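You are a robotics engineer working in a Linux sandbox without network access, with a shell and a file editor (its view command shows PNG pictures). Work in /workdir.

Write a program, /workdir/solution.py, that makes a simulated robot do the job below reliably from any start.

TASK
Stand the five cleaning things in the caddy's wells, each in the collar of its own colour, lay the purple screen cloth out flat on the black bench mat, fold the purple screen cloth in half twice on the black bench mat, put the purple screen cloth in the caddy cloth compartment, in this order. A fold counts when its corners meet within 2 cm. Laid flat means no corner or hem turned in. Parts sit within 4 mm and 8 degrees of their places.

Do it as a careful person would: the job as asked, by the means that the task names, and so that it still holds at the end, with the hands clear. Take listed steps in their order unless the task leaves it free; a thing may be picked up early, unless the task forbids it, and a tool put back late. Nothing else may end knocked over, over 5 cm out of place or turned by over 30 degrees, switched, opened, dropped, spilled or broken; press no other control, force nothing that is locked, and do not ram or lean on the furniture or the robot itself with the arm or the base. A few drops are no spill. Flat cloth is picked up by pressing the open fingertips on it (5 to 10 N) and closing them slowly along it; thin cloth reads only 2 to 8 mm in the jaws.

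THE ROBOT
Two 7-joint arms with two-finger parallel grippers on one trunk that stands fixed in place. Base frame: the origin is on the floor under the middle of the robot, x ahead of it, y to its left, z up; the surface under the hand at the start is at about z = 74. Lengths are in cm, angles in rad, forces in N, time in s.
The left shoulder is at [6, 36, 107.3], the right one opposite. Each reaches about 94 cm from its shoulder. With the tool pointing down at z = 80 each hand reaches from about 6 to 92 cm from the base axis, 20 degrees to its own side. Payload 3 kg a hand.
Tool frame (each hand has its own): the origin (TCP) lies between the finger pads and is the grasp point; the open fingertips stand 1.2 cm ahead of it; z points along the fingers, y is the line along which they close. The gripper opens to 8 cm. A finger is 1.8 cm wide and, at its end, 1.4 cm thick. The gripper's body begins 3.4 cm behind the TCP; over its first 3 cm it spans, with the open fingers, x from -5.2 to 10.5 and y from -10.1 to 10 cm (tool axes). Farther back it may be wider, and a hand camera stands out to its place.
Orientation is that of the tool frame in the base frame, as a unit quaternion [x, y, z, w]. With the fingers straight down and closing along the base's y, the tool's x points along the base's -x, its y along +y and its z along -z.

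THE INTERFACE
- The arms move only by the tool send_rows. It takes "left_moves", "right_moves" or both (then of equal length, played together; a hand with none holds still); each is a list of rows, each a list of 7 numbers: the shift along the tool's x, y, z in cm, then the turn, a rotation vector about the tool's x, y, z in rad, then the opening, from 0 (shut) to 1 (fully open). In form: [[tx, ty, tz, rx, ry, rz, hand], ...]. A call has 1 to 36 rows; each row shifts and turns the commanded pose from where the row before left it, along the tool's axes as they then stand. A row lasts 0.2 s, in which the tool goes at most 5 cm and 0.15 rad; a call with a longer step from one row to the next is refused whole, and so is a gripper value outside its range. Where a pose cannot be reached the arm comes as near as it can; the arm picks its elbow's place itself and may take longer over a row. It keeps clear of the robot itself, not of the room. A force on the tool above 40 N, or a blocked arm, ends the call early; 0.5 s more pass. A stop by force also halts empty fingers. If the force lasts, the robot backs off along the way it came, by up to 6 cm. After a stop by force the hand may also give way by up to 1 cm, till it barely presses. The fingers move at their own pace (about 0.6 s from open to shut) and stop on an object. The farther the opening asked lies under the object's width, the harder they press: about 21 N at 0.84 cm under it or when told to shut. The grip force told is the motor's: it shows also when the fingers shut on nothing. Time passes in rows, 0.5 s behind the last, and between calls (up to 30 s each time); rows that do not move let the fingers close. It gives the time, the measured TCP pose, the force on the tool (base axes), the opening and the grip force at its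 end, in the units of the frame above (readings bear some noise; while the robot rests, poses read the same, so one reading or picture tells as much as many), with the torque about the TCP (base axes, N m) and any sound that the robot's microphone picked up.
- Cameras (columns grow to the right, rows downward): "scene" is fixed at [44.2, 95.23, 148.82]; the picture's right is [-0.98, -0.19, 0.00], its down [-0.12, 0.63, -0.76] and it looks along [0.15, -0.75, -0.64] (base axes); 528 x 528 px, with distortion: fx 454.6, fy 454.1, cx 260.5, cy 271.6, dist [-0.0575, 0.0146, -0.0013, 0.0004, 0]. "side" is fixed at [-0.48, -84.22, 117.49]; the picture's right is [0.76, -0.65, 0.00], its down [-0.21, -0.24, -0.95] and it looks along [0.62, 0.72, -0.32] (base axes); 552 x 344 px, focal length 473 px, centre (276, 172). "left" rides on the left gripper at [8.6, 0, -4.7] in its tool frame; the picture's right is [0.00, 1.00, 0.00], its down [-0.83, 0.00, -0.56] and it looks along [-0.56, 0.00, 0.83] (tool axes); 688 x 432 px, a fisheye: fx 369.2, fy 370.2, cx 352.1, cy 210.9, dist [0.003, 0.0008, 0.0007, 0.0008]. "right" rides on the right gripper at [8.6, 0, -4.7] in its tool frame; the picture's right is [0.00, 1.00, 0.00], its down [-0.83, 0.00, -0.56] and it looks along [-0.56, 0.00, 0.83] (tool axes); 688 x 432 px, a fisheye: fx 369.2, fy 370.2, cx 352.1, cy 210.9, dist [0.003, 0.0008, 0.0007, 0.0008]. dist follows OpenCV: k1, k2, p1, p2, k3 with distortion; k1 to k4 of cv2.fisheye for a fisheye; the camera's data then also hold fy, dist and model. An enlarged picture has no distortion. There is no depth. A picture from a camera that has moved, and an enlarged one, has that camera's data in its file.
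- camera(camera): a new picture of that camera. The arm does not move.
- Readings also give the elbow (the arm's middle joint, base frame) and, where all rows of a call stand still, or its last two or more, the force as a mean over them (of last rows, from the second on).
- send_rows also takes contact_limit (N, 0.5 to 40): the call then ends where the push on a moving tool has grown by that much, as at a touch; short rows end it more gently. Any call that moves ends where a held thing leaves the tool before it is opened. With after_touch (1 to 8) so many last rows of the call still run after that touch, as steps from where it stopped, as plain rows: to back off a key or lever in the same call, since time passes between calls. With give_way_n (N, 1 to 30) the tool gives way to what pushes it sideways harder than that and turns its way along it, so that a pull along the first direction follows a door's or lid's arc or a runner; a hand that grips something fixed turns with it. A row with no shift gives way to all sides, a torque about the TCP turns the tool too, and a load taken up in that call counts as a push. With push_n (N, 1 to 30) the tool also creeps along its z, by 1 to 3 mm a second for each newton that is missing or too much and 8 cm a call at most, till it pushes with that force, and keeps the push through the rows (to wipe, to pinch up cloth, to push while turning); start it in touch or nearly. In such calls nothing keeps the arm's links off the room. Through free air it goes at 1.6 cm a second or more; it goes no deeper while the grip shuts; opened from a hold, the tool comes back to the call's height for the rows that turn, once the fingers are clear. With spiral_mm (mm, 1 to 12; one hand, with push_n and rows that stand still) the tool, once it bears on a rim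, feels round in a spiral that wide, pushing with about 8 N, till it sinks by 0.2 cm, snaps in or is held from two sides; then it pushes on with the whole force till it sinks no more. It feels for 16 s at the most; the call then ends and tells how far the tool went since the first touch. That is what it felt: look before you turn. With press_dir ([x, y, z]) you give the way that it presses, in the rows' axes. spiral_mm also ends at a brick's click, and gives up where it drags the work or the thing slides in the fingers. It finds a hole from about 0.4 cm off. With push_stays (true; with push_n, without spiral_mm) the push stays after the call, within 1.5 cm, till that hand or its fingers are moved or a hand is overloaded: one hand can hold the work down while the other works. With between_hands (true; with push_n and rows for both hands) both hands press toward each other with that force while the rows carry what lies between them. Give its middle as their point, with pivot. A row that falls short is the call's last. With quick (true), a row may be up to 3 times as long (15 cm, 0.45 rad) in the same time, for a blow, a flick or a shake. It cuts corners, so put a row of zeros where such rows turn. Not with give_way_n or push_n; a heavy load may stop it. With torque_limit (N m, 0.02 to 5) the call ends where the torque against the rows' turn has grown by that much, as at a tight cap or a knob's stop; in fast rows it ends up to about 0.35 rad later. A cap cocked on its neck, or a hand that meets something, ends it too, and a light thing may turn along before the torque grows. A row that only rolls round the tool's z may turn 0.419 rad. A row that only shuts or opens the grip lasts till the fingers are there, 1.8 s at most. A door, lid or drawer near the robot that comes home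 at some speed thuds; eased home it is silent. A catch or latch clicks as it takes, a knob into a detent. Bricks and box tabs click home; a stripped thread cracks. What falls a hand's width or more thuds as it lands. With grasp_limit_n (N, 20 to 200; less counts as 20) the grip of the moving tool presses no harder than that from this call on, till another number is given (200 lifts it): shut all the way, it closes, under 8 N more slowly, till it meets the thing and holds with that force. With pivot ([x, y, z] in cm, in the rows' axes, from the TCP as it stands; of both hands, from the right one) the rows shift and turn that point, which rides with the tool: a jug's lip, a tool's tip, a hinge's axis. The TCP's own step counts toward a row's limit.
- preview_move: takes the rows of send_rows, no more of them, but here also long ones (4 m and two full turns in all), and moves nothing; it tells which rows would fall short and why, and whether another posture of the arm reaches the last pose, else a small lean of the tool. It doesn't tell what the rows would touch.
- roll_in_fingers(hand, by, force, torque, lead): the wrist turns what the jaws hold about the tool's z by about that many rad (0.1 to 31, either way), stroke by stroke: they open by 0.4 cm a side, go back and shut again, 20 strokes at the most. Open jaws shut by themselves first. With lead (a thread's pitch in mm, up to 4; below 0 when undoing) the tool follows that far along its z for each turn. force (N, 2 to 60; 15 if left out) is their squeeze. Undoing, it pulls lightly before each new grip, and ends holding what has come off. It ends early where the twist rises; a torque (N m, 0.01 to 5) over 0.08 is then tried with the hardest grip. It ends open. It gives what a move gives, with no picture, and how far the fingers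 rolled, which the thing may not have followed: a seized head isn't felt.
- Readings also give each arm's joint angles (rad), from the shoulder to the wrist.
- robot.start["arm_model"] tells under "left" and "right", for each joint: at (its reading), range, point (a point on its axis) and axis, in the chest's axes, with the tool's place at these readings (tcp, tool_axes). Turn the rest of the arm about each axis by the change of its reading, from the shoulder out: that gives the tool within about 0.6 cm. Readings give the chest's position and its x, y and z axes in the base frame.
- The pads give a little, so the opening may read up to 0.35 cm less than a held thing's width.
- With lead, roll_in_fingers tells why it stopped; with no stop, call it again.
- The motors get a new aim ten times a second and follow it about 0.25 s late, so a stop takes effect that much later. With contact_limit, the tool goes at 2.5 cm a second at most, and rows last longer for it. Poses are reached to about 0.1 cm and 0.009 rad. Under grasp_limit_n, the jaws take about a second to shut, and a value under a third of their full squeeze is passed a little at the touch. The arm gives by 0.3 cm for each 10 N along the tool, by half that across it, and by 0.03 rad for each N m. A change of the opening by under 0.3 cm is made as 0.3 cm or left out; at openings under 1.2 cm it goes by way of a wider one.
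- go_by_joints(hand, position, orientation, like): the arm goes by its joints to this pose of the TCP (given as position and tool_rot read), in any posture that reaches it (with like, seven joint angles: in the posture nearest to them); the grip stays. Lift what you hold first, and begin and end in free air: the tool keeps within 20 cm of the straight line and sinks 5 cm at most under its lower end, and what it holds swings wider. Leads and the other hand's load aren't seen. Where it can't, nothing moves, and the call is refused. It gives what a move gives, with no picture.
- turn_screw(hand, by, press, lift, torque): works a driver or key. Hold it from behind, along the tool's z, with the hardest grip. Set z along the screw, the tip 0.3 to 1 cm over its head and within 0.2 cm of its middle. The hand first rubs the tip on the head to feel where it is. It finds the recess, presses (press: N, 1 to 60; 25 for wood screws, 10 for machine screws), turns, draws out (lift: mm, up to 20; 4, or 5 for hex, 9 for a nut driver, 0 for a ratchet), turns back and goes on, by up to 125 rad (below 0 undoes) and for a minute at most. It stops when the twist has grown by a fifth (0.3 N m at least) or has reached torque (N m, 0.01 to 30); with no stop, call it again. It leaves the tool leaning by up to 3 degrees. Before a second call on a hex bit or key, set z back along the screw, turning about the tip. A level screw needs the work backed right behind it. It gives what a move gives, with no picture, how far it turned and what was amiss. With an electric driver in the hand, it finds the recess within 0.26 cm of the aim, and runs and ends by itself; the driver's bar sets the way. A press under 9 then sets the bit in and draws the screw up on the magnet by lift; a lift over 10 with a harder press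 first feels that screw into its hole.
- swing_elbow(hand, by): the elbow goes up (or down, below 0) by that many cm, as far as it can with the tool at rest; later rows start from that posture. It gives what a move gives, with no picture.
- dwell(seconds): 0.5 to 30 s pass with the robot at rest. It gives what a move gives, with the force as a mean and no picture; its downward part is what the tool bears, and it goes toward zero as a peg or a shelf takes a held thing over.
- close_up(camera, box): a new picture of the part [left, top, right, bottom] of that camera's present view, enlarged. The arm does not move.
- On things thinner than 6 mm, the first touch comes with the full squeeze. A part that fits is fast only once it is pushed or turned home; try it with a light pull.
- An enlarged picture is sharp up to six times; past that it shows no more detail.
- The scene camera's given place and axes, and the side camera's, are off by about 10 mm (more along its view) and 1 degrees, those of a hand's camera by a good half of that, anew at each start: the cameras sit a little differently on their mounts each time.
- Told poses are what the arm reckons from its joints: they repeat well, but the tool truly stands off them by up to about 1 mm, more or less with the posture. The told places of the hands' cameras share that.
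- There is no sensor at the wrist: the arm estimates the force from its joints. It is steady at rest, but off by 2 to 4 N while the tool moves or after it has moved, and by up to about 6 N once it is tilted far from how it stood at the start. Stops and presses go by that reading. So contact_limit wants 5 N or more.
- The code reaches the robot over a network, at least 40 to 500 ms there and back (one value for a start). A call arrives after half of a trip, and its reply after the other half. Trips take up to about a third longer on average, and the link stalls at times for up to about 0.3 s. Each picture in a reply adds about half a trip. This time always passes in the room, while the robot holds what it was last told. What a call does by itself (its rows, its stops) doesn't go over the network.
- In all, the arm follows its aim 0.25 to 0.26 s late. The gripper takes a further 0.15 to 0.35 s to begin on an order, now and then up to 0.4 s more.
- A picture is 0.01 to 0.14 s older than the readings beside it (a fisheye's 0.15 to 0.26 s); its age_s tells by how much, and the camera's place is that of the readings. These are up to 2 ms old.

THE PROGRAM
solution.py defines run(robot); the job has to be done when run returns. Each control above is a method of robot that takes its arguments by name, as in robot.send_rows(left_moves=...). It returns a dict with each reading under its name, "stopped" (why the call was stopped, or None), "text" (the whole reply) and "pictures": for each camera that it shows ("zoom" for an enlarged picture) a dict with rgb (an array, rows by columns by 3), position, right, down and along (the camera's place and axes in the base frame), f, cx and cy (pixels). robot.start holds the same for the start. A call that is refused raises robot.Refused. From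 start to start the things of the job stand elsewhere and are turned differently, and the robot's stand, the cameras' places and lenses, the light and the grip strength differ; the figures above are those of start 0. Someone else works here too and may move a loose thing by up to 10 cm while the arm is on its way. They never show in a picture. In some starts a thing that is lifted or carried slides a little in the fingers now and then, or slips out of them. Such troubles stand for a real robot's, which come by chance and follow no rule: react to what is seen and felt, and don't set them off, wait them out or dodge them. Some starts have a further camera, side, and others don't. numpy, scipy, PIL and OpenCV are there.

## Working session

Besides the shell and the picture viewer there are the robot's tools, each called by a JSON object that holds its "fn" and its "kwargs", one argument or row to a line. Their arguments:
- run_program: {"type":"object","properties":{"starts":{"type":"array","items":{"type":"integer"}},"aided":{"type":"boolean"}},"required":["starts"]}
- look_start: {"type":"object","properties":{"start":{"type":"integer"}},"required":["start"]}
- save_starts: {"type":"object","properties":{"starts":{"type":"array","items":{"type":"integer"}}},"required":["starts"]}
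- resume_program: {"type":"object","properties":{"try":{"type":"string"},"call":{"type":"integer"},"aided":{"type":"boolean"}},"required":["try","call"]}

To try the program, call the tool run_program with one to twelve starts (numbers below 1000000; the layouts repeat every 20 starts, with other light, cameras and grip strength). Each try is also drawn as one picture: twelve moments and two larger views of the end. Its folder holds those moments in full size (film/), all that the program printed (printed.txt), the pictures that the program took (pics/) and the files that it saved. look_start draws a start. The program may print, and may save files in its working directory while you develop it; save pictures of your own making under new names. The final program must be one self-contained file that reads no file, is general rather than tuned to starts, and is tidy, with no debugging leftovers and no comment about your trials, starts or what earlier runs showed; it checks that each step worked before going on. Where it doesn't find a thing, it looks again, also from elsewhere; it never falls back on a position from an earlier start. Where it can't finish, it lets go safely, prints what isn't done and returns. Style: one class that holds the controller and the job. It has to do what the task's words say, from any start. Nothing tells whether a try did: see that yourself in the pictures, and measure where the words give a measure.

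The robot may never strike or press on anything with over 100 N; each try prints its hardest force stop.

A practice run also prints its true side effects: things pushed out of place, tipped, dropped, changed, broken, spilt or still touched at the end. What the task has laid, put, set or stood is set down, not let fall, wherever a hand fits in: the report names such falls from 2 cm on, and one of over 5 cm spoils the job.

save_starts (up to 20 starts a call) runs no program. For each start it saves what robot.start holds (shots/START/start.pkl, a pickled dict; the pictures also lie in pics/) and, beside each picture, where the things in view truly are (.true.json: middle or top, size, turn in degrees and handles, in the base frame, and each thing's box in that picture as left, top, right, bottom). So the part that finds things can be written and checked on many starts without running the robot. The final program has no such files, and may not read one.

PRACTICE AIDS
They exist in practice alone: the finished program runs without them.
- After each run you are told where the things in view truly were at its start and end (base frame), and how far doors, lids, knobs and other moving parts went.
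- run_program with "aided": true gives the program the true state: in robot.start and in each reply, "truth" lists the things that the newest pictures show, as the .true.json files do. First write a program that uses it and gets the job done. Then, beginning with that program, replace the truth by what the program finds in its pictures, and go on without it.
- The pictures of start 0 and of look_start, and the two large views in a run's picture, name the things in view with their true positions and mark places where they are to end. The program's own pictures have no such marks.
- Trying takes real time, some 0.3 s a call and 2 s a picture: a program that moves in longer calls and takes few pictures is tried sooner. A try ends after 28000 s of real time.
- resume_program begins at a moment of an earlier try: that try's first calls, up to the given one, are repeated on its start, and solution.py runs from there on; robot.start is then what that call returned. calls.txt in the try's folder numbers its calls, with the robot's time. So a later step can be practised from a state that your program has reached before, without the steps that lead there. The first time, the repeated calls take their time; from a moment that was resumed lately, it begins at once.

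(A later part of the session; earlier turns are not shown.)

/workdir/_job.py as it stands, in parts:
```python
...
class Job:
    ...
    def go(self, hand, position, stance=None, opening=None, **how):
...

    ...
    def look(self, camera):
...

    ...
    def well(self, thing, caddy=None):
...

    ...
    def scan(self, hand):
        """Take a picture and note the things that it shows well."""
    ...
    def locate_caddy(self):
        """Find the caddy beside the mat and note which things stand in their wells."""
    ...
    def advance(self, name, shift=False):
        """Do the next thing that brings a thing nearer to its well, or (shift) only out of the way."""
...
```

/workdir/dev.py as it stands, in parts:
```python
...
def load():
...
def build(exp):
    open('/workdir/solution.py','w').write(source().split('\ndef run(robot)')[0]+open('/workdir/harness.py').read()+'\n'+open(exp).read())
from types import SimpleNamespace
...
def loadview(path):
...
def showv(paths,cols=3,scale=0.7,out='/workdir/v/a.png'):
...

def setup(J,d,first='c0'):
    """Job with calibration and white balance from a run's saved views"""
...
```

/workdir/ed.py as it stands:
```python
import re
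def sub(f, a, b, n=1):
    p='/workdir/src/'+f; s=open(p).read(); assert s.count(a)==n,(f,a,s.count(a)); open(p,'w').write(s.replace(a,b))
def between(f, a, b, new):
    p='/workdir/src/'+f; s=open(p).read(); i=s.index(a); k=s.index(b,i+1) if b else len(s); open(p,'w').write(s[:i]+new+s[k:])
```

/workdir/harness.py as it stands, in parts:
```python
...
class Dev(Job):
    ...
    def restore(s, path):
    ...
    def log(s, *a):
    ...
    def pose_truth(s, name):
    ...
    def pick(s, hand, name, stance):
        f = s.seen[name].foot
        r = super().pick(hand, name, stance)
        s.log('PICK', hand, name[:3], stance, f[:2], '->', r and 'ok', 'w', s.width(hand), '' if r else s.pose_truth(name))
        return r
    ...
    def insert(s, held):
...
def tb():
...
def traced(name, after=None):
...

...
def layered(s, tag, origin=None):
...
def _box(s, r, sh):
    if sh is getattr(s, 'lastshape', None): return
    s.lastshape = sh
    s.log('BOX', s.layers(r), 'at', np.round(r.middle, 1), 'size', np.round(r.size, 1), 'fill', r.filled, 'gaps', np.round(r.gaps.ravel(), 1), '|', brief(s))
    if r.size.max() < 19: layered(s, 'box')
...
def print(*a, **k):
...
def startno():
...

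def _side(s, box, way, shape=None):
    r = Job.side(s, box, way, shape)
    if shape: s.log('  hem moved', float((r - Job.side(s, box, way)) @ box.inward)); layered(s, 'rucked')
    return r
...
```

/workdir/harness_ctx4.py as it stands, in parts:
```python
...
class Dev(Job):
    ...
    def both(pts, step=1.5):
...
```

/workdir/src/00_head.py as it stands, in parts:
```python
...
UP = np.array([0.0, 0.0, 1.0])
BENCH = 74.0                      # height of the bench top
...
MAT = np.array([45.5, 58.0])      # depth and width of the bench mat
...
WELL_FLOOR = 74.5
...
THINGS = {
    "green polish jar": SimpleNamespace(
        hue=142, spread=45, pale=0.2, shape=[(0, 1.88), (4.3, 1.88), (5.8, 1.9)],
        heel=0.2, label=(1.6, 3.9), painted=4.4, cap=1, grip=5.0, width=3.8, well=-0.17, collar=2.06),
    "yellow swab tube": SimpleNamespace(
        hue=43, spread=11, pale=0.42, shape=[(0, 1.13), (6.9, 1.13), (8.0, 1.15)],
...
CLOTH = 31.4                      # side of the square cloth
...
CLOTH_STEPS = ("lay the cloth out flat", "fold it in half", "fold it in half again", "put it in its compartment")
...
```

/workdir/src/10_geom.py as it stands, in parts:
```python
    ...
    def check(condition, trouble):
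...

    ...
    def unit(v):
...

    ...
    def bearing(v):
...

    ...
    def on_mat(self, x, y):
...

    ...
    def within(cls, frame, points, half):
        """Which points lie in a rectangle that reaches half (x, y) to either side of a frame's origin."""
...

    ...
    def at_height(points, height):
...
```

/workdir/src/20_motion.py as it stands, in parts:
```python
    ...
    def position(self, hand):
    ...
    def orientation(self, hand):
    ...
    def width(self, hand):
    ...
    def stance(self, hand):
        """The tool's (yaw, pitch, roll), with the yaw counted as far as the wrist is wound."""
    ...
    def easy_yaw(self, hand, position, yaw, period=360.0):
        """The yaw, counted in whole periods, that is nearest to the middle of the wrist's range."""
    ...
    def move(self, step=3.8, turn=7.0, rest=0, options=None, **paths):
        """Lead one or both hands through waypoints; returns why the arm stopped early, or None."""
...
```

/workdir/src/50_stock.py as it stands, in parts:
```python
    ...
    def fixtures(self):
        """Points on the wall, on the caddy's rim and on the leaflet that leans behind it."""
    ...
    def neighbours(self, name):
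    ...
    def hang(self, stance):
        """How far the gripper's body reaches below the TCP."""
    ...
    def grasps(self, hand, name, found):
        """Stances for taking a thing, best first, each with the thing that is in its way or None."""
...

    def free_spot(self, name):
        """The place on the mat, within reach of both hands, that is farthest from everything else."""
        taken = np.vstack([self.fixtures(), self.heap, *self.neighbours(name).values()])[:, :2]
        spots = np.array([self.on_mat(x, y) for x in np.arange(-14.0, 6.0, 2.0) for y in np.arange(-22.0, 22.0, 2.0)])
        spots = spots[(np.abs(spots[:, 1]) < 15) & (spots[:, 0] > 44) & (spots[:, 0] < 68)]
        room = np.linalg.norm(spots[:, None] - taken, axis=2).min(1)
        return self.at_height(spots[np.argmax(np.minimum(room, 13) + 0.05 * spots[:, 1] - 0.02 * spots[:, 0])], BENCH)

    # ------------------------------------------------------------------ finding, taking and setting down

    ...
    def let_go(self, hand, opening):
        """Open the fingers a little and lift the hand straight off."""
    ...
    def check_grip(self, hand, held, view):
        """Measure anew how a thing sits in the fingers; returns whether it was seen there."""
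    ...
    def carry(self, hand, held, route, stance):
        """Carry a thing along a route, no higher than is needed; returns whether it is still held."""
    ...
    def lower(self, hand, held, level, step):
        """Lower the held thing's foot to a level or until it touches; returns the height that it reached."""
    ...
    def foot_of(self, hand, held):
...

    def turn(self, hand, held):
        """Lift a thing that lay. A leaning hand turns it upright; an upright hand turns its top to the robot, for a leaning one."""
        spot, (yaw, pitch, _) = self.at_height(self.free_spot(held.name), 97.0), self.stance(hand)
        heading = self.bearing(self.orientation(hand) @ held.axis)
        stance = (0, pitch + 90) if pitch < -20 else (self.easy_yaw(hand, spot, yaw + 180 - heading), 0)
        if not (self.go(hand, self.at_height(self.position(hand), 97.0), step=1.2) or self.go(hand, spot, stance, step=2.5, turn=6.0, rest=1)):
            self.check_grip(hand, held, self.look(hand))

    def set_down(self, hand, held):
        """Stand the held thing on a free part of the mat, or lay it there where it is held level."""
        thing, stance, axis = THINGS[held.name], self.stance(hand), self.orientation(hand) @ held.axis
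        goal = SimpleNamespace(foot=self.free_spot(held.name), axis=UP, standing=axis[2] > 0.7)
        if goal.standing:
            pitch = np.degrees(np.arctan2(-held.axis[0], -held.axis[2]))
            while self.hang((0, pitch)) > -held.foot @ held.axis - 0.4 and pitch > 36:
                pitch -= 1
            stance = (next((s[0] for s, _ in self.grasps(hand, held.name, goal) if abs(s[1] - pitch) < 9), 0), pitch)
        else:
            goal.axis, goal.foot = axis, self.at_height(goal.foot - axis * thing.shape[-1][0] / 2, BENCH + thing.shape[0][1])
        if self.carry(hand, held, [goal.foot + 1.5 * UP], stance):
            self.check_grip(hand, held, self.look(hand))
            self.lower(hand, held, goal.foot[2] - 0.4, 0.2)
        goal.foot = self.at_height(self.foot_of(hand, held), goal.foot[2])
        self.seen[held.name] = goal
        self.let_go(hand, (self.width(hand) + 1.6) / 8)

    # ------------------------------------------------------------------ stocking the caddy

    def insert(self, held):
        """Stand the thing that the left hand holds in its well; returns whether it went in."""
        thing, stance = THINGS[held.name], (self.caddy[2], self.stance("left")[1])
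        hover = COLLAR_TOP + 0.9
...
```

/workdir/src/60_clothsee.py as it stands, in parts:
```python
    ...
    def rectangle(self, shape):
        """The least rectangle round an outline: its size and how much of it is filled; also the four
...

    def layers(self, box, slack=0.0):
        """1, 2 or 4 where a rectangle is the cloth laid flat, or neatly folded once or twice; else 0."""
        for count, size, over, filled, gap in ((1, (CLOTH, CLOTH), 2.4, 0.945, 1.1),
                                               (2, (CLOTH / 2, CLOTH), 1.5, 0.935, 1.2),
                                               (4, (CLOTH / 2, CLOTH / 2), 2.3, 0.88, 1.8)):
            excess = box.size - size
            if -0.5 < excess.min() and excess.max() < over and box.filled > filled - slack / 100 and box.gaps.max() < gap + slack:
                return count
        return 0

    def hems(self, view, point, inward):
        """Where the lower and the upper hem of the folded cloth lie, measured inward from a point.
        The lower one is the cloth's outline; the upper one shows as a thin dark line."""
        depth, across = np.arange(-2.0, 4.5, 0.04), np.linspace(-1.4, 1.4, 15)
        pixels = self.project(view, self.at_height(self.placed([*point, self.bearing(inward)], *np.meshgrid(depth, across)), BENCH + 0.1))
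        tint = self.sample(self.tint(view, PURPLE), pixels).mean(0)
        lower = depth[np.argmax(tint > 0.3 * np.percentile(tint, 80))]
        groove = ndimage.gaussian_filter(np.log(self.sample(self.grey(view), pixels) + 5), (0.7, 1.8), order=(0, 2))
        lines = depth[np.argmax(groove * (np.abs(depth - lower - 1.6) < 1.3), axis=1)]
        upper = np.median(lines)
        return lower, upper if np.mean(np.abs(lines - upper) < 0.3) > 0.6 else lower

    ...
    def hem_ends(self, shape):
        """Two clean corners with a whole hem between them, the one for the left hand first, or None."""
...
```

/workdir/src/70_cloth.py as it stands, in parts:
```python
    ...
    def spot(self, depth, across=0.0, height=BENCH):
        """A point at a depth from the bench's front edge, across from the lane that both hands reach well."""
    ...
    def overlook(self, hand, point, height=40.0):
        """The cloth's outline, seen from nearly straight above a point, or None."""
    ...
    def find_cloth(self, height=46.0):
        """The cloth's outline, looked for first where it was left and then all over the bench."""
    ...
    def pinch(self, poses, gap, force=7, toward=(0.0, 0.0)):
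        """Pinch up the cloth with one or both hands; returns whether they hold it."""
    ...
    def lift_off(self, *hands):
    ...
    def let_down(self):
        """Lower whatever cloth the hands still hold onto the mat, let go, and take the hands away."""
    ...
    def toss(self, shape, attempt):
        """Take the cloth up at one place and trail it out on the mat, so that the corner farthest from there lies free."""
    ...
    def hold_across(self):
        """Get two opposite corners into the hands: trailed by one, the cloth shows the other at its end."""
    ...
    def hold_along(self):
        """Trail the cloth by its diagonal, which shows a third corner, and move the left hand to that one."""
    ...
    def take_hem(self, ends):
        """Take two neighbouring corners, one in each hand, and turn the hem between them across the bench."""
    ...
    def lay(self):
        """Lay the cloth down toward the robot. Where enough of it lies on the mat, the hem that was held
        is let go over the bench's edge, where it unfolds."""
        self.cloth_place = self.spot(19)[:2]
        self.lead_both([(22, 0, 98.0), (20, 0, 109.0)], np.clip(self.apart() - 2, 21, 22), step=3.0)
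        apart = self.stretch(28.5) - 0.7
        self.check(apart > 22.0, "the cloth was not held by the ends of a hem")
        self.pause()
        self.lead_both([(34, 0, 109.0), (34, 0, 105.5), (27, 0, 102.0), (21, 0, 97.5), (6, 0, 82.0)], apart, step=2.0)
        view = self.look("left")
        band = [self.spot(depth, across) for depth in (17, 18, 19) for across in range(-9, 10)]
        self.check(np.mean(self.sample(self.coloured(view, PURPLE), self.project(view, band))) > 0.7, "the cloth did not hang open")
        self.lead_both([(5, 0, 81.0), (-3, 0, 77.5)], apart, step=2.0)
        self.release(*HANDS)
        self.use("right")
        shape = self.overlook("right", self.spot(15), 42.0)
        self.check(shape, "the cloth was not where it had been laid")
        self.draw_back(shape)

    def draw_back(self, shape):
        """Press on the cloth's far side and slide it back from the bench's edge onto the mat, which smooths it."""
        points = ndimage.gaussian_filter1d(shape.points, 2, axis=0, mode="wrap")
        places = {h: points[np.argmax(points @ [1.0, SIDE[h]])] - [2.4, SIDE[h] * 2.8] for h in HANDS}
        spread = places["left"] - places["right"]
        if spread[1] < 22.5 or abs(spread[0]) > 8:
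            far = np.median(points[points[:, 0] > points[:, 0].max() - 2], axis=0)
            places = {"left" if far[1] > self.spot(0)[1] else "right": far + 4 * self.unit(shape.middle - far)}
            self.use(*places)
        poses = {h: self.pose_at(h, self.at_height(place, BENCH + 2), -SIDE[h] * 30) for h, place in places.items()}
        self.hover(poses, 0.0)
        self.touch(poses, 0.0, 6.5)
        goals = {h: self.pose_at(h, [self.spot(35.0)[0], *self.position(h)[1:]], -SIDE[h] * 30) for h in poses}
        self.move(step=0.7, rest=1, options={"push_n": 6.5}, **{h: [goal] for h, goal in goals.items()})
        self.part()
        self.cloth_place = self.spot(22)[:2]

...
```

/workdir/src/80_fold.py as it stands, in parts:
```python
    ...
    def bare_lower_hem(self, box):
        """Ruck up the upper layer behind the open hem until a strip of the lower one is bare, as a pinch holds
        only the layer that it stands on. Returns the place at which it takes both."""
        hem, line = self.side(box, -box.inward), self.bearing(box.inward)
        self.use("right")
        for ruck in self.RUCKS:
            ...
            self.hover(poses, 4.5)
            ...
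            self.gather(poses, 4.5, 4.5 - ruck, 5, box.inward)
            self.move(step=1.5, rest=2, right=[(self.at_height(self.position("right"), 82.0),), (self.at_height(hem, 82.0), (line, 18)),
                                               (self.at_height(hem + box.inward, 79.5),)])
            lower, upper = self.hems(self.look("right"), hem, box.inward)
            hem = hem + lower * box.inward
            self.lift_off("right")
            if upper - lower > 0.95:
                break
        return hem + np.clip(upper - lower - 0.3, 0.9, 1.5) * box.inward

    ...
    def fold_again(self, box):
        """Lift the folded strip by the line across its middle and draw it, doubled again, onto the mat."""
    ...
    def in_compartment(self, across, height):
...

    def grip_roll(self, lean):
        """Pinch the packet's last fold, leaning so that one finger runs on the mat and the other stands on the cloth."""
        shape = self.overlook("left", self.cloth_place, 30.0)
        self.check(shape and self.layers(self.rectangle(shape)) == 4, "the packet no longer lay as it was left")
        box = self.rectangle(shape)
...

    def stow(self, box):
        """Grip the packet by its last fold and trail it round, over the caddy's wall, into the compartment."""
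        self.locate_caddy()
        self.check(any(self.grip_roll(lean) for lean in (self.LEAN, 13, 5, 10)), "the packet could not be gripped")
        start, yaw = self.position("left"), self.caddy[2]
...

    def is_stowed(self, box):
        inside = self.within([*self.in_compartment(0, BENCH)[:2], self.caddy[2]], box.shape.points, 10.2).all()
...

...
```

```bash
cd /workdir && cat > /tmp/a.py <<'E'
import sys; sys.path.insert(0,'/workdir')
from ed import *
f='60_clothsee.py'
between(f,'    def layers(','    def hems(','''    def form(self, box, slack=0.0):
        """1, 2 or 3 where a rectangle is the cloth laid flat, neatly folded once or neatly folded twice; else 0."""
        for form, size, over, filled, gap in ((1, (CLOTH, CLOTH), 2.4, 0.945, 1.1),
                                              (2, (CLOTH / 2, CLOTH), 1.5, 0.935, 1.2),
                                              (3, (CLOTH / 2, CLOTH / 2), 2.3, 0.88, 1.8)):
            excess = box.size - size
            if -0.5 < excess.min() and excess.max() < over and box.filled > filled - slack / 100 and box.gaps.max() < gap + slack:
                return form
        return 0

''')
f='80_fold.py'
sub(f,"self.layers(self.rectangle(shape)) == 4","self.form(self.rectangle(shape), 1.0) == 3")
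sub(f,'''        """Grip the packet by its last fold and trail it round, over the caddy's wall, into the compartment."""
        self.locate_caddy()
        self.check(any(self.grip_roll(lean) for''','''        """Grip the packet by its last fold and trail it round, over the caddy's wall, into the compartment."""
        self.locate_caddy()
        self.check(any(self.grip_roll(box.middle, lean) for''')
sub(f,"def grip_roll(self, lean)","def grip_roll(self, place, lean)")
sub(f,'self.overlook("left", self.cloth_place, 30.0)','self.overlook("left", place, 30.0)')
between(f,'    def is_stowed(',None,'''    def shown(self, box, slack):
        """How many of the cloth's steps look done."""
        if self.within([*self.in_compartment(0, BENCH)[:2], self.caddy[2]], box.shape.points, 10.2).all():
            return 4 if 15.0 < box.size.min() and box.size.max() < 19.0 and box.filled > 0.85 else 0
        return self.form(box, slack) if self.within(self.mat, box.shape.points, MAT / 2 + 0.2).all() else 0

    def next_step(self, box, tried):
        """The step that follows from how the cloth lies, or None where it has to be laid out anew."""
        flat = self.form(box, 1.5) == 1
        if box.shape.points[:, 0].min() < self.spot(2.8 if flat else 0.8)[0] and tried.count(self.draw_back) < 2:
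            return self.draw_back
        if flat and box.gaps.max() > (0.8, 1.1, np.inf)[tried.count(self.smooth)]:
            return self.smooth
        step = (None, self.fold_once, self.fold_again, self.stow)[self.stage]
        return step if tried.count(step) < 2 else None

    def spread(self, shape, attempt):
        """Lay the cloth out: by a whole hem where one shows, but not at every attempt; else from the start."""
        ends = self.hem_ends(shape) if attempt % 4 != 3 and shape.area > 560 else None
        if ends:
            self.take_hem(ends)
        else:
            self.toss(shape, attempt)
            self.hold_across()
            self.hold_along()
        self.lay()

    def do_cloth(self):
        """Look at the cloth and do what follows from how it lies, until it is stowed."""
        attempts, tried, step = 0, [], None
        while True:
            box = self.rectangle(self.find_cloth(34.0 if step in (self.fold_once, self.fold_again, self.stow) else 46.0))
            shown = self.shown(box, 0.1 * max(attempts - 4, 0))
            self.stage = shown if shown <= self.stage + 1 else 0
            if self.stage == len(CLOTH_STEPS):
                return
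            step = self.next_step(box, tried)
            self.check(step or attempts < 14, "the cloth did not come to lie as it should")
            try:
                if step:
                    tried.append(step)
                    step(box)
                else:
                    attempts, tried, self.stage = attempts + 1, [], 0
                    self.spread(box.shape, attempts - 1)
            except Unfinished as trouble:
                print(f"Trying again, as {trouble}.")
                self.let_down()
''')
f='70_cloth.py'
sub(f,"self.draw_back(shape)","self.draw_back(self.rectangle(shape))")
sub(f,"def draw_back(self, shape)","def draw_back(self, box)")
sub(f,"ndimage.gaussian_filter1d(shape.points, 2, axis=0","ndimage.gaussian_filter1d(box.shape.points, 2, axis=0")
sub(f,"self.unit(shape.middle - far)","self.unit(box.shape.middle - far)")
s=open('/workdir/harness.py').read()
s=s.replace("s.layers(r)","s.form(r)")
i=s.index("def _side(")
s=s[:i]+'''def _hems(s, r, *a):
    s.log('  HEMS lower', float(r[0]), 'bare', float(r[1] - r[0])); layered(s, 'rucked')
traced('hems', _hems)
for _n in ('turn', 'set_down'):
    traced(_n, lambda s, r, hand, held, _n=_n: s.log(_n.upper(), held.name[:3], s.stance(hand), s.width(hand), s.pose_truth(held.name)))
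traced('give_up', lambda s, r, t: s.log('GAVE UP', t))
'''
s=s.replace('''        f = s.seen[name].foot
        r = super().pick(hand, name, stance)
        s.log('PICK', hand, name[:3], stance, f[:2],''','''        f = s.seen[name].foot; up = s.seen[name].standing
        r = super().pick(hand, name, stance)
        s.log('PICK', hand, name[:3], 'up' if up else 'LYING', np.round(stance), f,''')
open('/workdir/harness.py','w').write(s)
E
python3 /tmp/a.py; grep -n "layers\|on_the_mat\|RUCK" src/*.py harness.py exp3.py; cat exp3.py; cat > /tmp/h.py <<'E'
import sys; sys.path.insert(0,'/workdir')
from dev import *
J=load()
for s,c in ((23,262),(25,266),(28,260),(31,269),(33,255),(36,298),(39,257)):
    d=f'/workdir/runs/051_start{s}'
    v=loadview(f'{d}/v{c:03d}_right.pkl'); j=setup(J,d)
    p=np.array(v.state['right_position'])
    l,u=j.hems(v,p[:2]-[0.9,0],np.array([1.,0])); print(s,round(l,2),round(u-l,2))
E
python3 /tmp/h.py
```

```text
src/80_fold.py:43:        for ruck in self.RUCKS:
src/80_fold.py:57:    RUCKS = (2.4, 2.9, 3.3)
def _tow(s, step=2.5, **paths):
    if getattr(s, 'split', False):
        for k, p in enumerate(paths['left']):
            Job.tow(s, step, left=[p]); layered(s, 'tow%d' % k); s.log('     w', s.width('left'), s.state['left_gripper_force'], s.position('left'))
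            if k in (1, 3, 5): s.snap('t%d' % k, s.position('left') - [3, 4, 3], 20)
    else: Job.tow(s, step, **paths)
Dev.tow = _tow
traced('touch', lambda s, r, *a: s.st('touch'))
traced('gather', lambda s, r, *a: s.st('gather'))
def run(robot):
    j = Dev(robot); j.restore('048_start6/v141_right'); j.cap = 9999
    try:
        j.cloth_place = np.array([51.0, 0.0])
        box = j.rectangle(j.find_cloth(34.0))
        j.fold_again(box)
        j.use('left'); good = []
        for k, (v, along) in enumerate((((7, 4.0, 2.4, 7), -4.5), ((20, 3.2, 1.4, 5), 4.5), ((13, 4.0, 2.0, 7), 0))):
            box = j.rectangle(j.overlook('left', j.cloth_place, 30.0)); j.log('VARIANT', v)
            if k == 2: break
            if j.grip_roll(box, *v, along):
                good.append(v); layered(j, 'gripped'); j.snap('g%d' % k, j.position('left'), 12)
                j.go('left', j.position('left') - 0.8 * UP + [0.8, 0, 0]); j.release('left')
        j.split = True; j.locate_caddy = lambda: None
        for v in [v] + good:
            j.ROLL = v
            try: j.stow(); break
            except Unfinished: pass
        box = j.rectangle(j.find_cloth(34.0)); j.log('stowed', j.is_stowed(box))
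    except Exception as e:
        j.log(tb())
    j.log('END')
23 0.16 0.76
25 0.04 0.48
28 0.48 1.72
31 0.76 0.96
33 0.28 0.64
36 0.12 1.2
39 0.36 0.72
```

```bash
cd /workdir && sed -i 's/upper - lower > 0.95/upper - lower > 1.1/' src/80_fold.py && cat > exp3.py <<'E'
def run(robot):
    j = Dev(robot); j.cap = 9999; n = startno()
    try:
        if n == 6:
            j.restore('048_start6/v141_right'); j.cloth_place = np.array([51.0, 0.0]); j.stage = 2
            box = j.rectangle(j.find_cloth(34.0))
            j.fold_again(box)
            box = j.rectangle(j.find_cloth(34.0))
        else:
            j.restore({21: '051_start21/v057_left', 32: '051_start32/v057_left'}[n]); name = 'yellow swab tube'
            j.stocked = ['green polish jar']; j.seen['green polish jar'] = SimpleNamespace(foot=j.at_height(j.well(THINGS['green polish jar']), WELL_FLOOR), axis=UP, standing=True)
            j.scan('left')
            for _ in range(5):
                if name not in j.stocked: j.advance(name)
    except Exception as e:
        j.log(tb())
    j.log('END')
E
python3 dev.py exp3.py
```

```text
(no output)
```

{"fn": "resume_program", "kwargs": {
  "try": "051_start32",
  "call": 57,
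  "aided": true
}}

```text
start 32: the program ran to its end; ended at 210 s after 55 calls; force stops 0; side effects: none; picture: runs/052_start32/film.png
truly, at the start (base frame, cm): blue screen spray middle [50.5, -32.2, 79.5], turned -37.0 degrees; red screen brush middle [52.2, 50.2, 78.5], turned -118.0 degrees; green polish jar middle [52.7, 41.5, 76.9], turned -129.0 degrees; yellow swab tube middle [53.7, -40.4, 78.0], turned -47.0 degrees; orange dust blower middle [83.8, -28.1, 79.2], turned -92.0 degrees; purple screen cloth middle [65.6, -31.4, 76.0], its own corners [[56.4, -25.0, 76.9], [63.9, -29.8, 74.1], [72.9, -32.9, 74.9], [62.2, -26.1, 76.9]], 24% lying open; black bench mat top [71.4, 6.0, 74.0], turned -90.0 degrees; caddy cloth compartment top [67.6, 48.5, 74.5], turned 90.0 degrees; screen care caddy middle [70.2, 48.5, 75.5], turned -90.0 degrees
truly, at the end (base frame, cm): blue screen spray middle [50.5, -32.2, 79.5], turned -37.0 degrees; red screen brush middle [52.2, 50.2, 78.5], turned -118.0 degrees; green polish jar middle [80.1, 48.3, 77.4], turned 171.0 degrees; yellow swab tube middle [80.1, 44.3, 78.5], turned 83.0 degrees; orange dust blower middle [83.8, -28.1, 79.2], turned -92.0 degrees; purple screen cloth middle [65.6, -31.4, 76.0], its own corners [[56.4, -25.0, 76.9], [63.9, -29.8, 74.1], [72.9, -32.9, 74.9], [62.2, -26.1, 76.9]], 24% lying open; black bench mat top [71.4, 6.0, 74.0], turned -90.0 degrees; caddy cloth compartment top [67.6, 48.5, 74.5], turned 90.0 degrees; screen care caddy middle [70.2, 48.5, 75.5], turned -90.0 degrees; caddy leaflet middle [94.6, 59.0, 87.3], turned -90.0 degrees; grey replacement remote middle [58.7, 70.5, 74.9], turned 2.0 degrees; red tape gun middle [66.0, 81.1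, 76.9], turned 0.0 degrees; green signal board middle [63.2, -69.0, 76.3], turned 0.0 degrees; short light strip middle [68.9, 34.6, 45.6], turned 0.0 degrees
```

{"fn": "resume_program", "kwargs": {
  "try": "048_start6",
  "call": 141,
  "aided": true
}}

```text
start 6: the program ran to its end; ended at 429 s after 32 calls; force stops 0; side effects: none; picture: runs/053_start6/film.png
truly, at the start (base frame, cm): blue screen spray middle [41.9, -36.0, 79.5], turned -177.0 degrees; red screen brush middle [41.7, 42.8, 78.5], turned -81.0 degrees; green polish jar middle [38.6, 28.2, 76.9], turned -177.0 degrees; yellow swab tube middle [40.5, -48.4, 78.0], turned 146.0 degrees; orange dust blower middle [89.0, -40.8, 79.2], turned -153.0 degrees; purple screen cloth middle [59.6, -49.7, 75.7], its own corners [[55.7, -39.7, 76.6], [58.5, -48.1, 74.1], [64.8, -50.8, 74.1], [61.3, -42.2, 74.4]], 22% lying open; black bench mat top [61.5, -4.0, 74.0], turned -90.0 degrees; caddy cloth compartment top [57.6, 38.5, 74.5], turned 90.0 degrees; screen care caddy middle [60.2, 38.5, 75.5], turned -90.0 degrees
truly, at the end (base frame, cm): blue screen spray middle [41.9, -36.0, 79.5], turned -177.0 degrees; red screen brush middle [41.7, 42.8, 78.5], turned -81.0 degrees; green polish jar middle [38.6, 28.2, 76.9], turned -177.0 degrees; yellow swab tube middle [40.5, -48.4, 78.0], turned 146.0 degrees; orange dust blower middle [89.0, -40.8, 79.2], turned -153.0 degrees; purple screen cloth middle [48.9, 1.5, 74.8], its own corners [[44.3, -8.9, 74.1], [38.3, -0.4, 74.1], [38.1, 10.0, 74.1], [43.4, -9.2, 74.1]], 35% lying open; black bench mat top [61.5, -4.0, 74.0], turned -90.0 degrees; caddy cloth compartment top [57.6, 38.5, 74.5], turned 90.0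 degrees; screen care caddy middle [60.2, 38.5, 75.5], turned -90.0 degrees; grey replacement remote middle [48.7, 60.5, 74.9], turned 2.0 degrees; red tape gun middle [56.0, 71.1, 76.9], turned 0.0 degrees
```

```bash
cd /workdir; for d in $(ls -d runs/* | tail -2); do echo == $d; cut -c1-230 $d/log.txt; done
```

```text
== runs/052_start32
[7 t111] PICK left yel LYING [-19.0, 0.0] [52.43, 13.46, 75.13] -> ok w 2.16 
[11 t118]   grip True moved [1.09, -0.05, 1.0] axis [-0.98, 0.01, 0.21] centre [56.58, 13.97, 96.57] w 2.16 ([57.4, 14.0, 96.7], 90)
[11 t118] TURN yel [-0.0, 0.11, 0.11] 2.16 ([57.4, 14.0, 96.7], 90)
[14 t124]   grip True moved [0.11, -0.03, 0.12] axis [-0.97, 0.01, 0.24] centre [57.41, 14.09, 77.44] w 2.16 ([58.4, 14.1, 77.6], 90)
[17 t132] SET_DOWN yel [-0.0, 0.11, 0.11] 3.76 ([58.4, 14.1, 75.2], 90)
[24 t147] PICK left yel LYING [-180.0, -42.0] [61.35, 14.0, 75.13] -> ok w 2.2 
[28 t161] TURN yel [0.24, 47.9, 0.02] 2.2 ([58.1, 14.0, 93.8], 0)
[32 t168] NOTE ['left hand out of reach, approached as far as the arm can: row 3 (row 3: joint 6 at its end (1 is at the shoulder); short by 0.4 cm and 0.0 rad)']
[33 t169] NOTE ['left hand out of reach, approached as far as the arm can: row 3 (row 3: joint 6 at its end (1 is at the shoulder); short by 0.3 cm and 0.0 rad)']
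[34 t170] NOTE ['left hand out of reach, approached as far as the arm can: row 1 (row 1: joint 6 at its end (1 is at the shoulder); short by 0.4 cm and 0.0 rad)']
[35 t171] NOTE ['left hand out of reach, approached as far as the arm can: row 1 (row 1: joint 6 at its end (1 is at the shoulder); short by 0.5 cm and 0.017 rad)']
[36 t172] NOTE ['left hand out of reach, approached as far as the arm can: row 1 (row 1: joint 6 at its end (1 is at the shoulder); short by 0.6 cm and 0.017 rad)']
[39 t178] SET_DOWN yel [0.37, 47.65, 0.59] 3.8 ([57.5, 14.0, 78.0], 0)
[46 t192] PICK left yel up [0, 8] [57.48, 13.97, 74.0] -> ok w 2.2 
[55 t210] INSERT yel True
[55 t210] END
== runs/053_start6
[2 t348] BOX 2 at [51.0, 0.1] size [16.5, 32.4] fill 0.95 gaps [0.4, 0.4, 0.2, 0.2] | open 0.5 top 74.6 d [0.2, 0.5, 31.1, 31.1, 31.6, 31.6] z 74.2
[2 t348]   LAY4 strip (0.2 0.5 0.1) (-0.2 31.6 0.0) (0.0 31.6 0.1) max 31.6
[10 t366]   HEMS lower 0.36 bare 1.68
[10 t366]   LAY4 rucked (-0.4 1.6 0.0) (-0.2 31.5 0.0) (-0.1 30.5 0.1) max 31.5
[19 t392] pinch ok l 0.18 7.6 r 0.18 5.0
[22 t409]   LAY4 held (6.0 -8.5 0.0) (-0.2 10.4 0.0) (5.1 -8.8 0.0) max 19.9
[22 t409]    widths 0.18 0.18 7.8 5.2
[29 t419] FOLD_AGAIN done
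[32 t428] BOX 0 at [48.8, 1.9] size [20.3, 23.3] fill 0.74 gaps [0.6, 0.9, 0.3, 1.2] | open 0.35 top 77.3 d [0.9, 10.2, 10.4, 10.4, 19.9, 19.9] z 74.1
[32 t428] END
```

```bash
cd /workdir && python3 - <<'E'
from dev import *
for f in sorted(glob.glob('runs/052_start32/v*.pkl')):
    v=loadview(f); print(f[-13:],np.round(v.state['left_position'],1),v.state['left_joint angles'])
showv(sorted(glob.glob('runs/053_start6/v*.pkl')),3,0.72)
E
cat runs/053_start6/calls.txt | tail -32 | tr '\n' ';'
```

```text
v001_left.pkl [53.6 14.  88.2] [-0.063, 0.236, 0.475, 2.389, -0.387, 0.442, 0.74]
v004_left.pkl [48.6 14.7 88.2] [-0.168, 0.15, 0.613, 2.48, -0.161, 0.541, 0.253]
v011_left.pkl [57.6 14.  97. ] [-0.251, 0.202, 0.672, 2.142, -0.169, 0.848, 0.522]
v014_left.pkl [58.5 14.2 77.9] [-0.07, 0.628, 0.431, 2.101, -0.524, 0.517, 0.752]
v020_left.pkl [54.7 14.1 88.2] [-0.279, 0.288, 0.665, 2.381, -2.056, 0.417, -0.89]
v028_left.pkl [57.6 14.  97. ] [1.354, 0.318, -0.675, 2.442, 1.082, -0.398, -0.393]
v031_left.pkl [57.  14.  82.8] [1.414, 0.867, -0.883, 2.499, 0.028, -0.572, 0.916]
v042_left.pkl [56.5 14.  88.2] [1.052, 0.328, -0.607, 2.304, 0.265, 0.454, 0.251]
v045_left.pkl [57.6 14.  81.6] [0.916, 0.503, -0.456, 2.243, 0.421, 0.349, 0.138]
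v049_left.pkl [80.2 44.2 85.6] [0.25, 0.867, -0.464, 1.456, 0.506, 0.792, -0.382]
v055_left.pkl [80.1 44.3 87.8] [0.248, 0.829, -0.466, 1.454, 0.473, 0.829, -0.365]
142 347.9 s send_rows;143 348.1 s camera;144 351.9 s send_rows;145 353.2 s swing_elbow;146 355.1 s send_rows;147 357.0 s send_rows;148 358.1 s send_rows;149 360.9 s send_rows;150 366.2 s send_rows;151 366.4 s camera;152 368.3 s send_rows;153 369.3 s swing_elbow;154 375.3 s send_rows;155 377.2 s send_rows;156 379.1 s send_rows;157 381.0 s send_rows;158 382.1 s send_rows;159 390.7 s send_rows;160 392.0 s send_rows;161 398.6 s send_rows;162 407.2 s send_rows;163 408.8 s send_rows;164 410.7 s send_rows;165 412.2 s send_rows;166 414.3 s send_rows;167 415.6 s swing_elbow;168 416.5 s send_rows;169 418.0 s send_rows;170 419.4 s swing_elbow;171 423.7 s send_rows;172 428.1 s send_rows;173 428.3 s camera;
```

View /workdir/v/a.png

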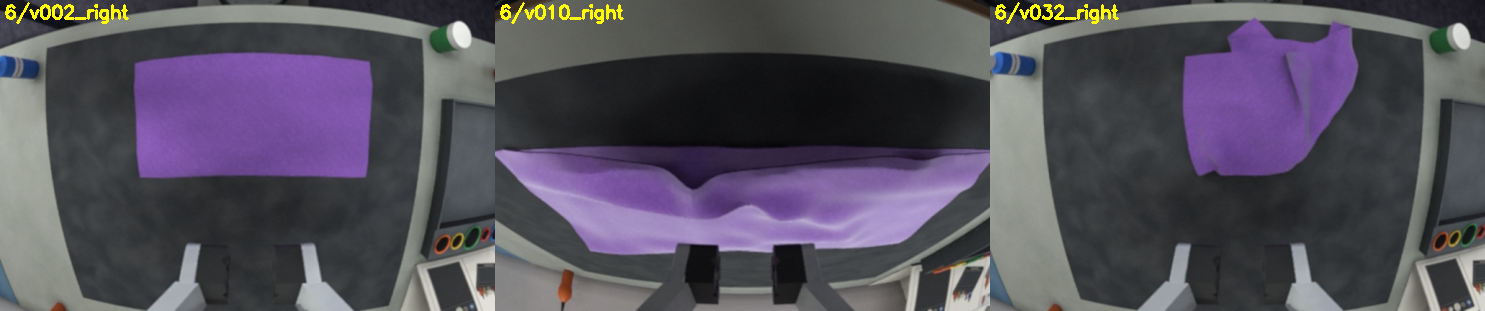

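View /workdir/runs/053_start6/film.png

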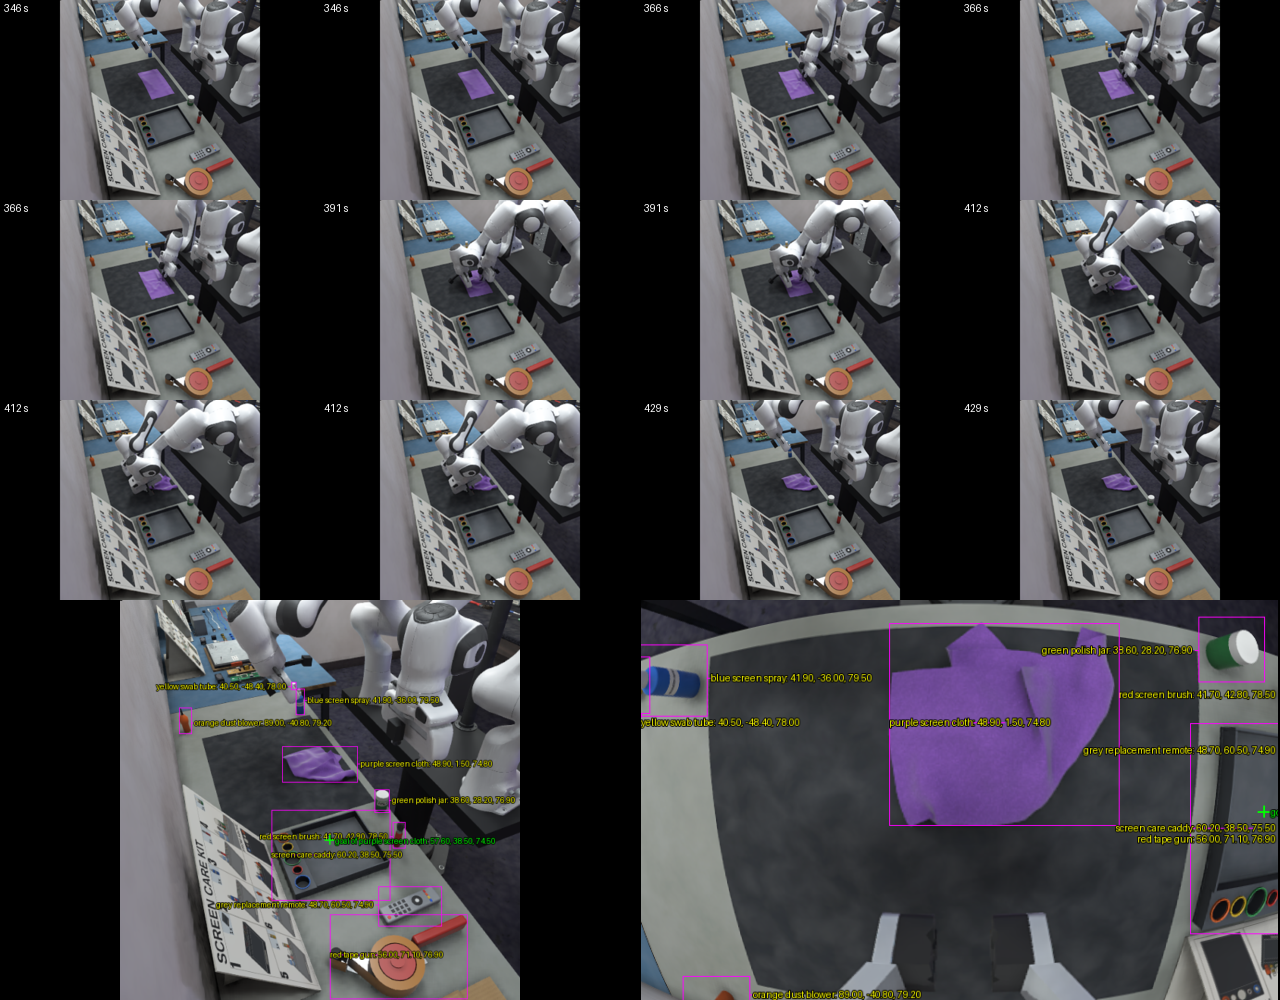

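```bash
cd /workdir && cat > /tmp/a.py <<'E'
import sys; sys.path.insert(0,'/workdir')
from ed import *
f='80_fold.py'
sub(f,'''            self.move(step=1.5, rest=2, right=[(self.at_height(self.position("right"), 82.0),), (self.at_height(hem, 82.0), (line, 18)),
                                               (self.at_height(hem + box.inward, 79.5),)])
''','''            self.move(step=1.5, rest=2, right=[(self.at_height(self.position("right"), 83.0),), (self.at_height(hem + 4 * box.inward, 83.0), (line, 18))])
''')
sub(f,"            self.lift_off(\"right\")\n            if upper","            if upper")
sub(f,"return hem + np.clip(upper - lower - 0.3, 0.9, 1.5) * box.inward","self.lift_off(\"right\")\n        return hem + 0.9 * box.inward")
sub(f,"Returns the place at which it takes both.","Returns the place for that pinch.")
f='50_stock.py'
between(f,'    def free_spot(','    # ------------------------------------------------------------------ finding','''    def free_spot(self, held, pitch):
        """The place on the mat, within reach of both hands, that is farthest from everything else.
        A hand that leans far forward can only do so at some distance from its shoulder."""
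        taken = np.vstack([self.fixtures(), self.heap, *self.neighbours(held.name).values()])[:, :2]
        spots = np.array([self.on_mat(x, y) for x in np.arange(-14.0, 9.0, 2.0) for y in np.arange(-22.0, 22.0, 2.0)])
        spots = spots[(np.abs(spots[:, 1]) < 15) & (spots[:, 0] > 44) & (spots[:, 0] < 72)]
        spots = spots[np.linalg.norm(spots - self.shoulder[held.hand][:2], axis=1) > (68 if pitch > 30 else 0)]
        room = np.linalg.norm(spots[:, None] - taken, axis=2).min(1)
        return self.at_height(spots[np.argmax(np.minimum(room, 13) + 0.05 * spots[:, 1] - 0.04 * spots[:, 0])], BENCH)

''')
between(f,'    def turn(','    # ------------------------------------------------------------------ stocking','''    def turn(self, hand, held):
        """Lift a thing that lay. A leaning hand turns it upright; an upright hand turns its top to the robot, for a leaning one."""
        (yaw, pitch, _), heading = self.stance(hand), self.bearing(self.orientation(hand) @ held.axis)
        pitch = pitch + 90 if pitch < -20 else 0
        spot = self.at_height(self.free_spot(held, pitch), 97.0)
        stance = (0 if pitch else self.easy_yaw(hand, spot, yaw + 180 - heading), pitch)
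        if not self.go(hand, self.at_height(self.position(hand), 97.0), step=1.2):
            self.go(hand, spot, stance, step=2.5, turn=6.0, rest=1)
        if pitch:
            self.check_grip(hand, held, self.look(hand))

    def set_down(self, hand, held):
        """Stand the held thing on a free part of the mat, or lay it there where it is held level."""
        thing, stance, axis = THINGS[held.name], self.stance(hand), self.orientation(hand) @ held.axis
        goal = SimpleNamespace(foot=self.free_spot(held, stance[1]), axis=UP, standing=axis[2] > 0.7)
        if goal.standing:
            pitch = np.degrees(np.arctan2(-held.axis[0], -held.axis[2]))
            while self.hang((0, pitch)) > -held.foot @ held.axis - 0.4 and pitch > 36:
                pitch -= 1
            stance = (next((s[0] for s, _ in self.grasps(hand, held.name, goal) if abs(s[1] - pitch) < 9), 0), pitch)
        else:
            goal.axis, goal.foot = axis, self.at_height(goal.foot - axis * thing.shape[-1][0] / 2, BENCH + thing.shape[0][1])
        if self.carry(hand, held, [goal.foot + 1.5 * UP], stance):
            if goal.standing:
                self.check_grip(hand, held, self.look(hand))
            self.lower(hand, held, goal.foot[2] - 0.4, 0.2)
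        goal.foot = self.at_height(self.foot_of(hand, held), goal.foot[2])
        self.seen[held.name] = goal
        self.let_go(hand, (self.width(hand) + 1.6) / 8)

''')
E
python3 /tmp/a.py; python3 dev.py exp3.py
```

```text
(no output)
```

{"fn": "resume_program", "kwargs": {
  "try": "048_start6",
  "call": 141,
  "aided": true
}}

```text
start 6: the program ran to its end; ended at 424 s after 31 calls; force stops 0; side effects: none; picture: runs/054_start6/film.png
truly, at the start (base frame, cm): blue screen spray middle [41.9, -36.0, 79.5], turned -177.0 degrees; red screen brush middle [41.7, 42.8, 78.5], turned -81.0 degrees; green polish jar middle [38.6, 28.2, 76.9], turned -177.0 degrees; yellow swab tube middle [40.5, -48.4, 78.0], turned 146.0 degrees; orange dust blower middle [89.0, -40.8, 79.2], turned -153.0 degrees; purple screen cloth middle [59.6, -49.7, 75.7], its own corners [[55.7, -39.7, 76.6], [58.5, -48.1, 74.1], [64.8, -50.8, 74.1], [61.3, -42.2, 74.4]], 22% lying open; black bench mat top [61.5, -4.0, 74.0], turned -90.0 degrees; caddy cloth compartment top [57.6, 38.5, 74.5], turned 90.0 degrees; screen care caddy middle [60.2, 38.5, 75.5], turned -90.0 degrees
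truly, at the end (base frame, cm): blue screen spray middle [41.9, -36.0, 79.5], turned -177.0 degrees; red screen brush middle [41.7, 42.8, 78.5], turned -81.0 degrees; green polish jar middle [38.6, 28.2, 76.9], turned -177.0 degrees; yellow swab tube middle [40.5, -48.4, 78.0], turned 146.0 degrees; orange dust blower middle [89.0, -40.8, 79.2], turned -153.0 degrees; purple screen cloth middle [50.5, -2.0, 74.4], its own corners [[44.2, -9.5, 74.1], [43.1, -9.6, 74.1], [43.3, -9.8, 74.1], [43.4, -8.7, 74.3]], 26% lying open; black bench mat top [61.5, -4.0, 74.0], turned -90.0 degrees; caddy cloth compartment top [57.6, 38.5, 74.5], turned 90.0 degrees; screen care caddy middle [60.2, 38.5, 75.5], turned -90.0 degrees; grey replacement remote middle [48.7, 60.5, 74.9], turned 2.0 degrees; red tape gun middle [56.0, 71.1, 76.9], turned 0.0 degrees
```

```bash
cd /workdir; for d in $(ls -d runs/* | tail -1); do echo == $d; cut -c1-230 $d/log.txt; python3 -c "
from dev import *
showv(sorted(glob.glob('$d/v*.pkl'))[1:],2,1.0)"; done
```

```text
== runs/054_start6
[2 t348] BOX 2 at [51.0, 0.1] size [16.5, 32.4] fill 0.95 gaps [0.4, 0.4, 0.2, 0.2] | open 0.5 top 74.6 d [0.2, 0.5, 31.1, 31.1, 31.6, 31.6] z 74.2
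[2 t348]   LAY4 strip (0.2 0.5 0.1) (-0.2 31.6 0.0) (0.0 31.6 0.1) max 31.6
[10 t366]   HEMS lower 0.08 bare 1.84
[10 t366]   LAY4 rucked (-0.1 1.4 0.1) (-0.2 31.5 0.0) (-0.1 30.5 0.1) max 31.5
[19 t389] pinch ok l 0.18 22.4 r 0.22 22.6
[22 t405]   LAY4 held (1.1 0.1 0.0) (0.2 -0.2 0.0) (0.3 0.9 0.3) max 1.2
[22 t405]    widths 0.18 0.22 23.0 22.6
[27 t414] FOLD_AGAIN done
[31 t424] BOX 3 at [51.0, -2.0] size [16.4, 16.4] fill 0.95 gaps [0.3, 0.4, 1.7, 0.1] | open 0.26 top 76.6 d [0.3, 0.9, 1.0, 1.1, 1.1, 1.1] z 74.3
[31 t424]   LAY4 box (1.1 0.1 0.0) (0.2 -0.2 0.0) (0.3 0.9 0.2) max 1.1
[31 t424] END
```

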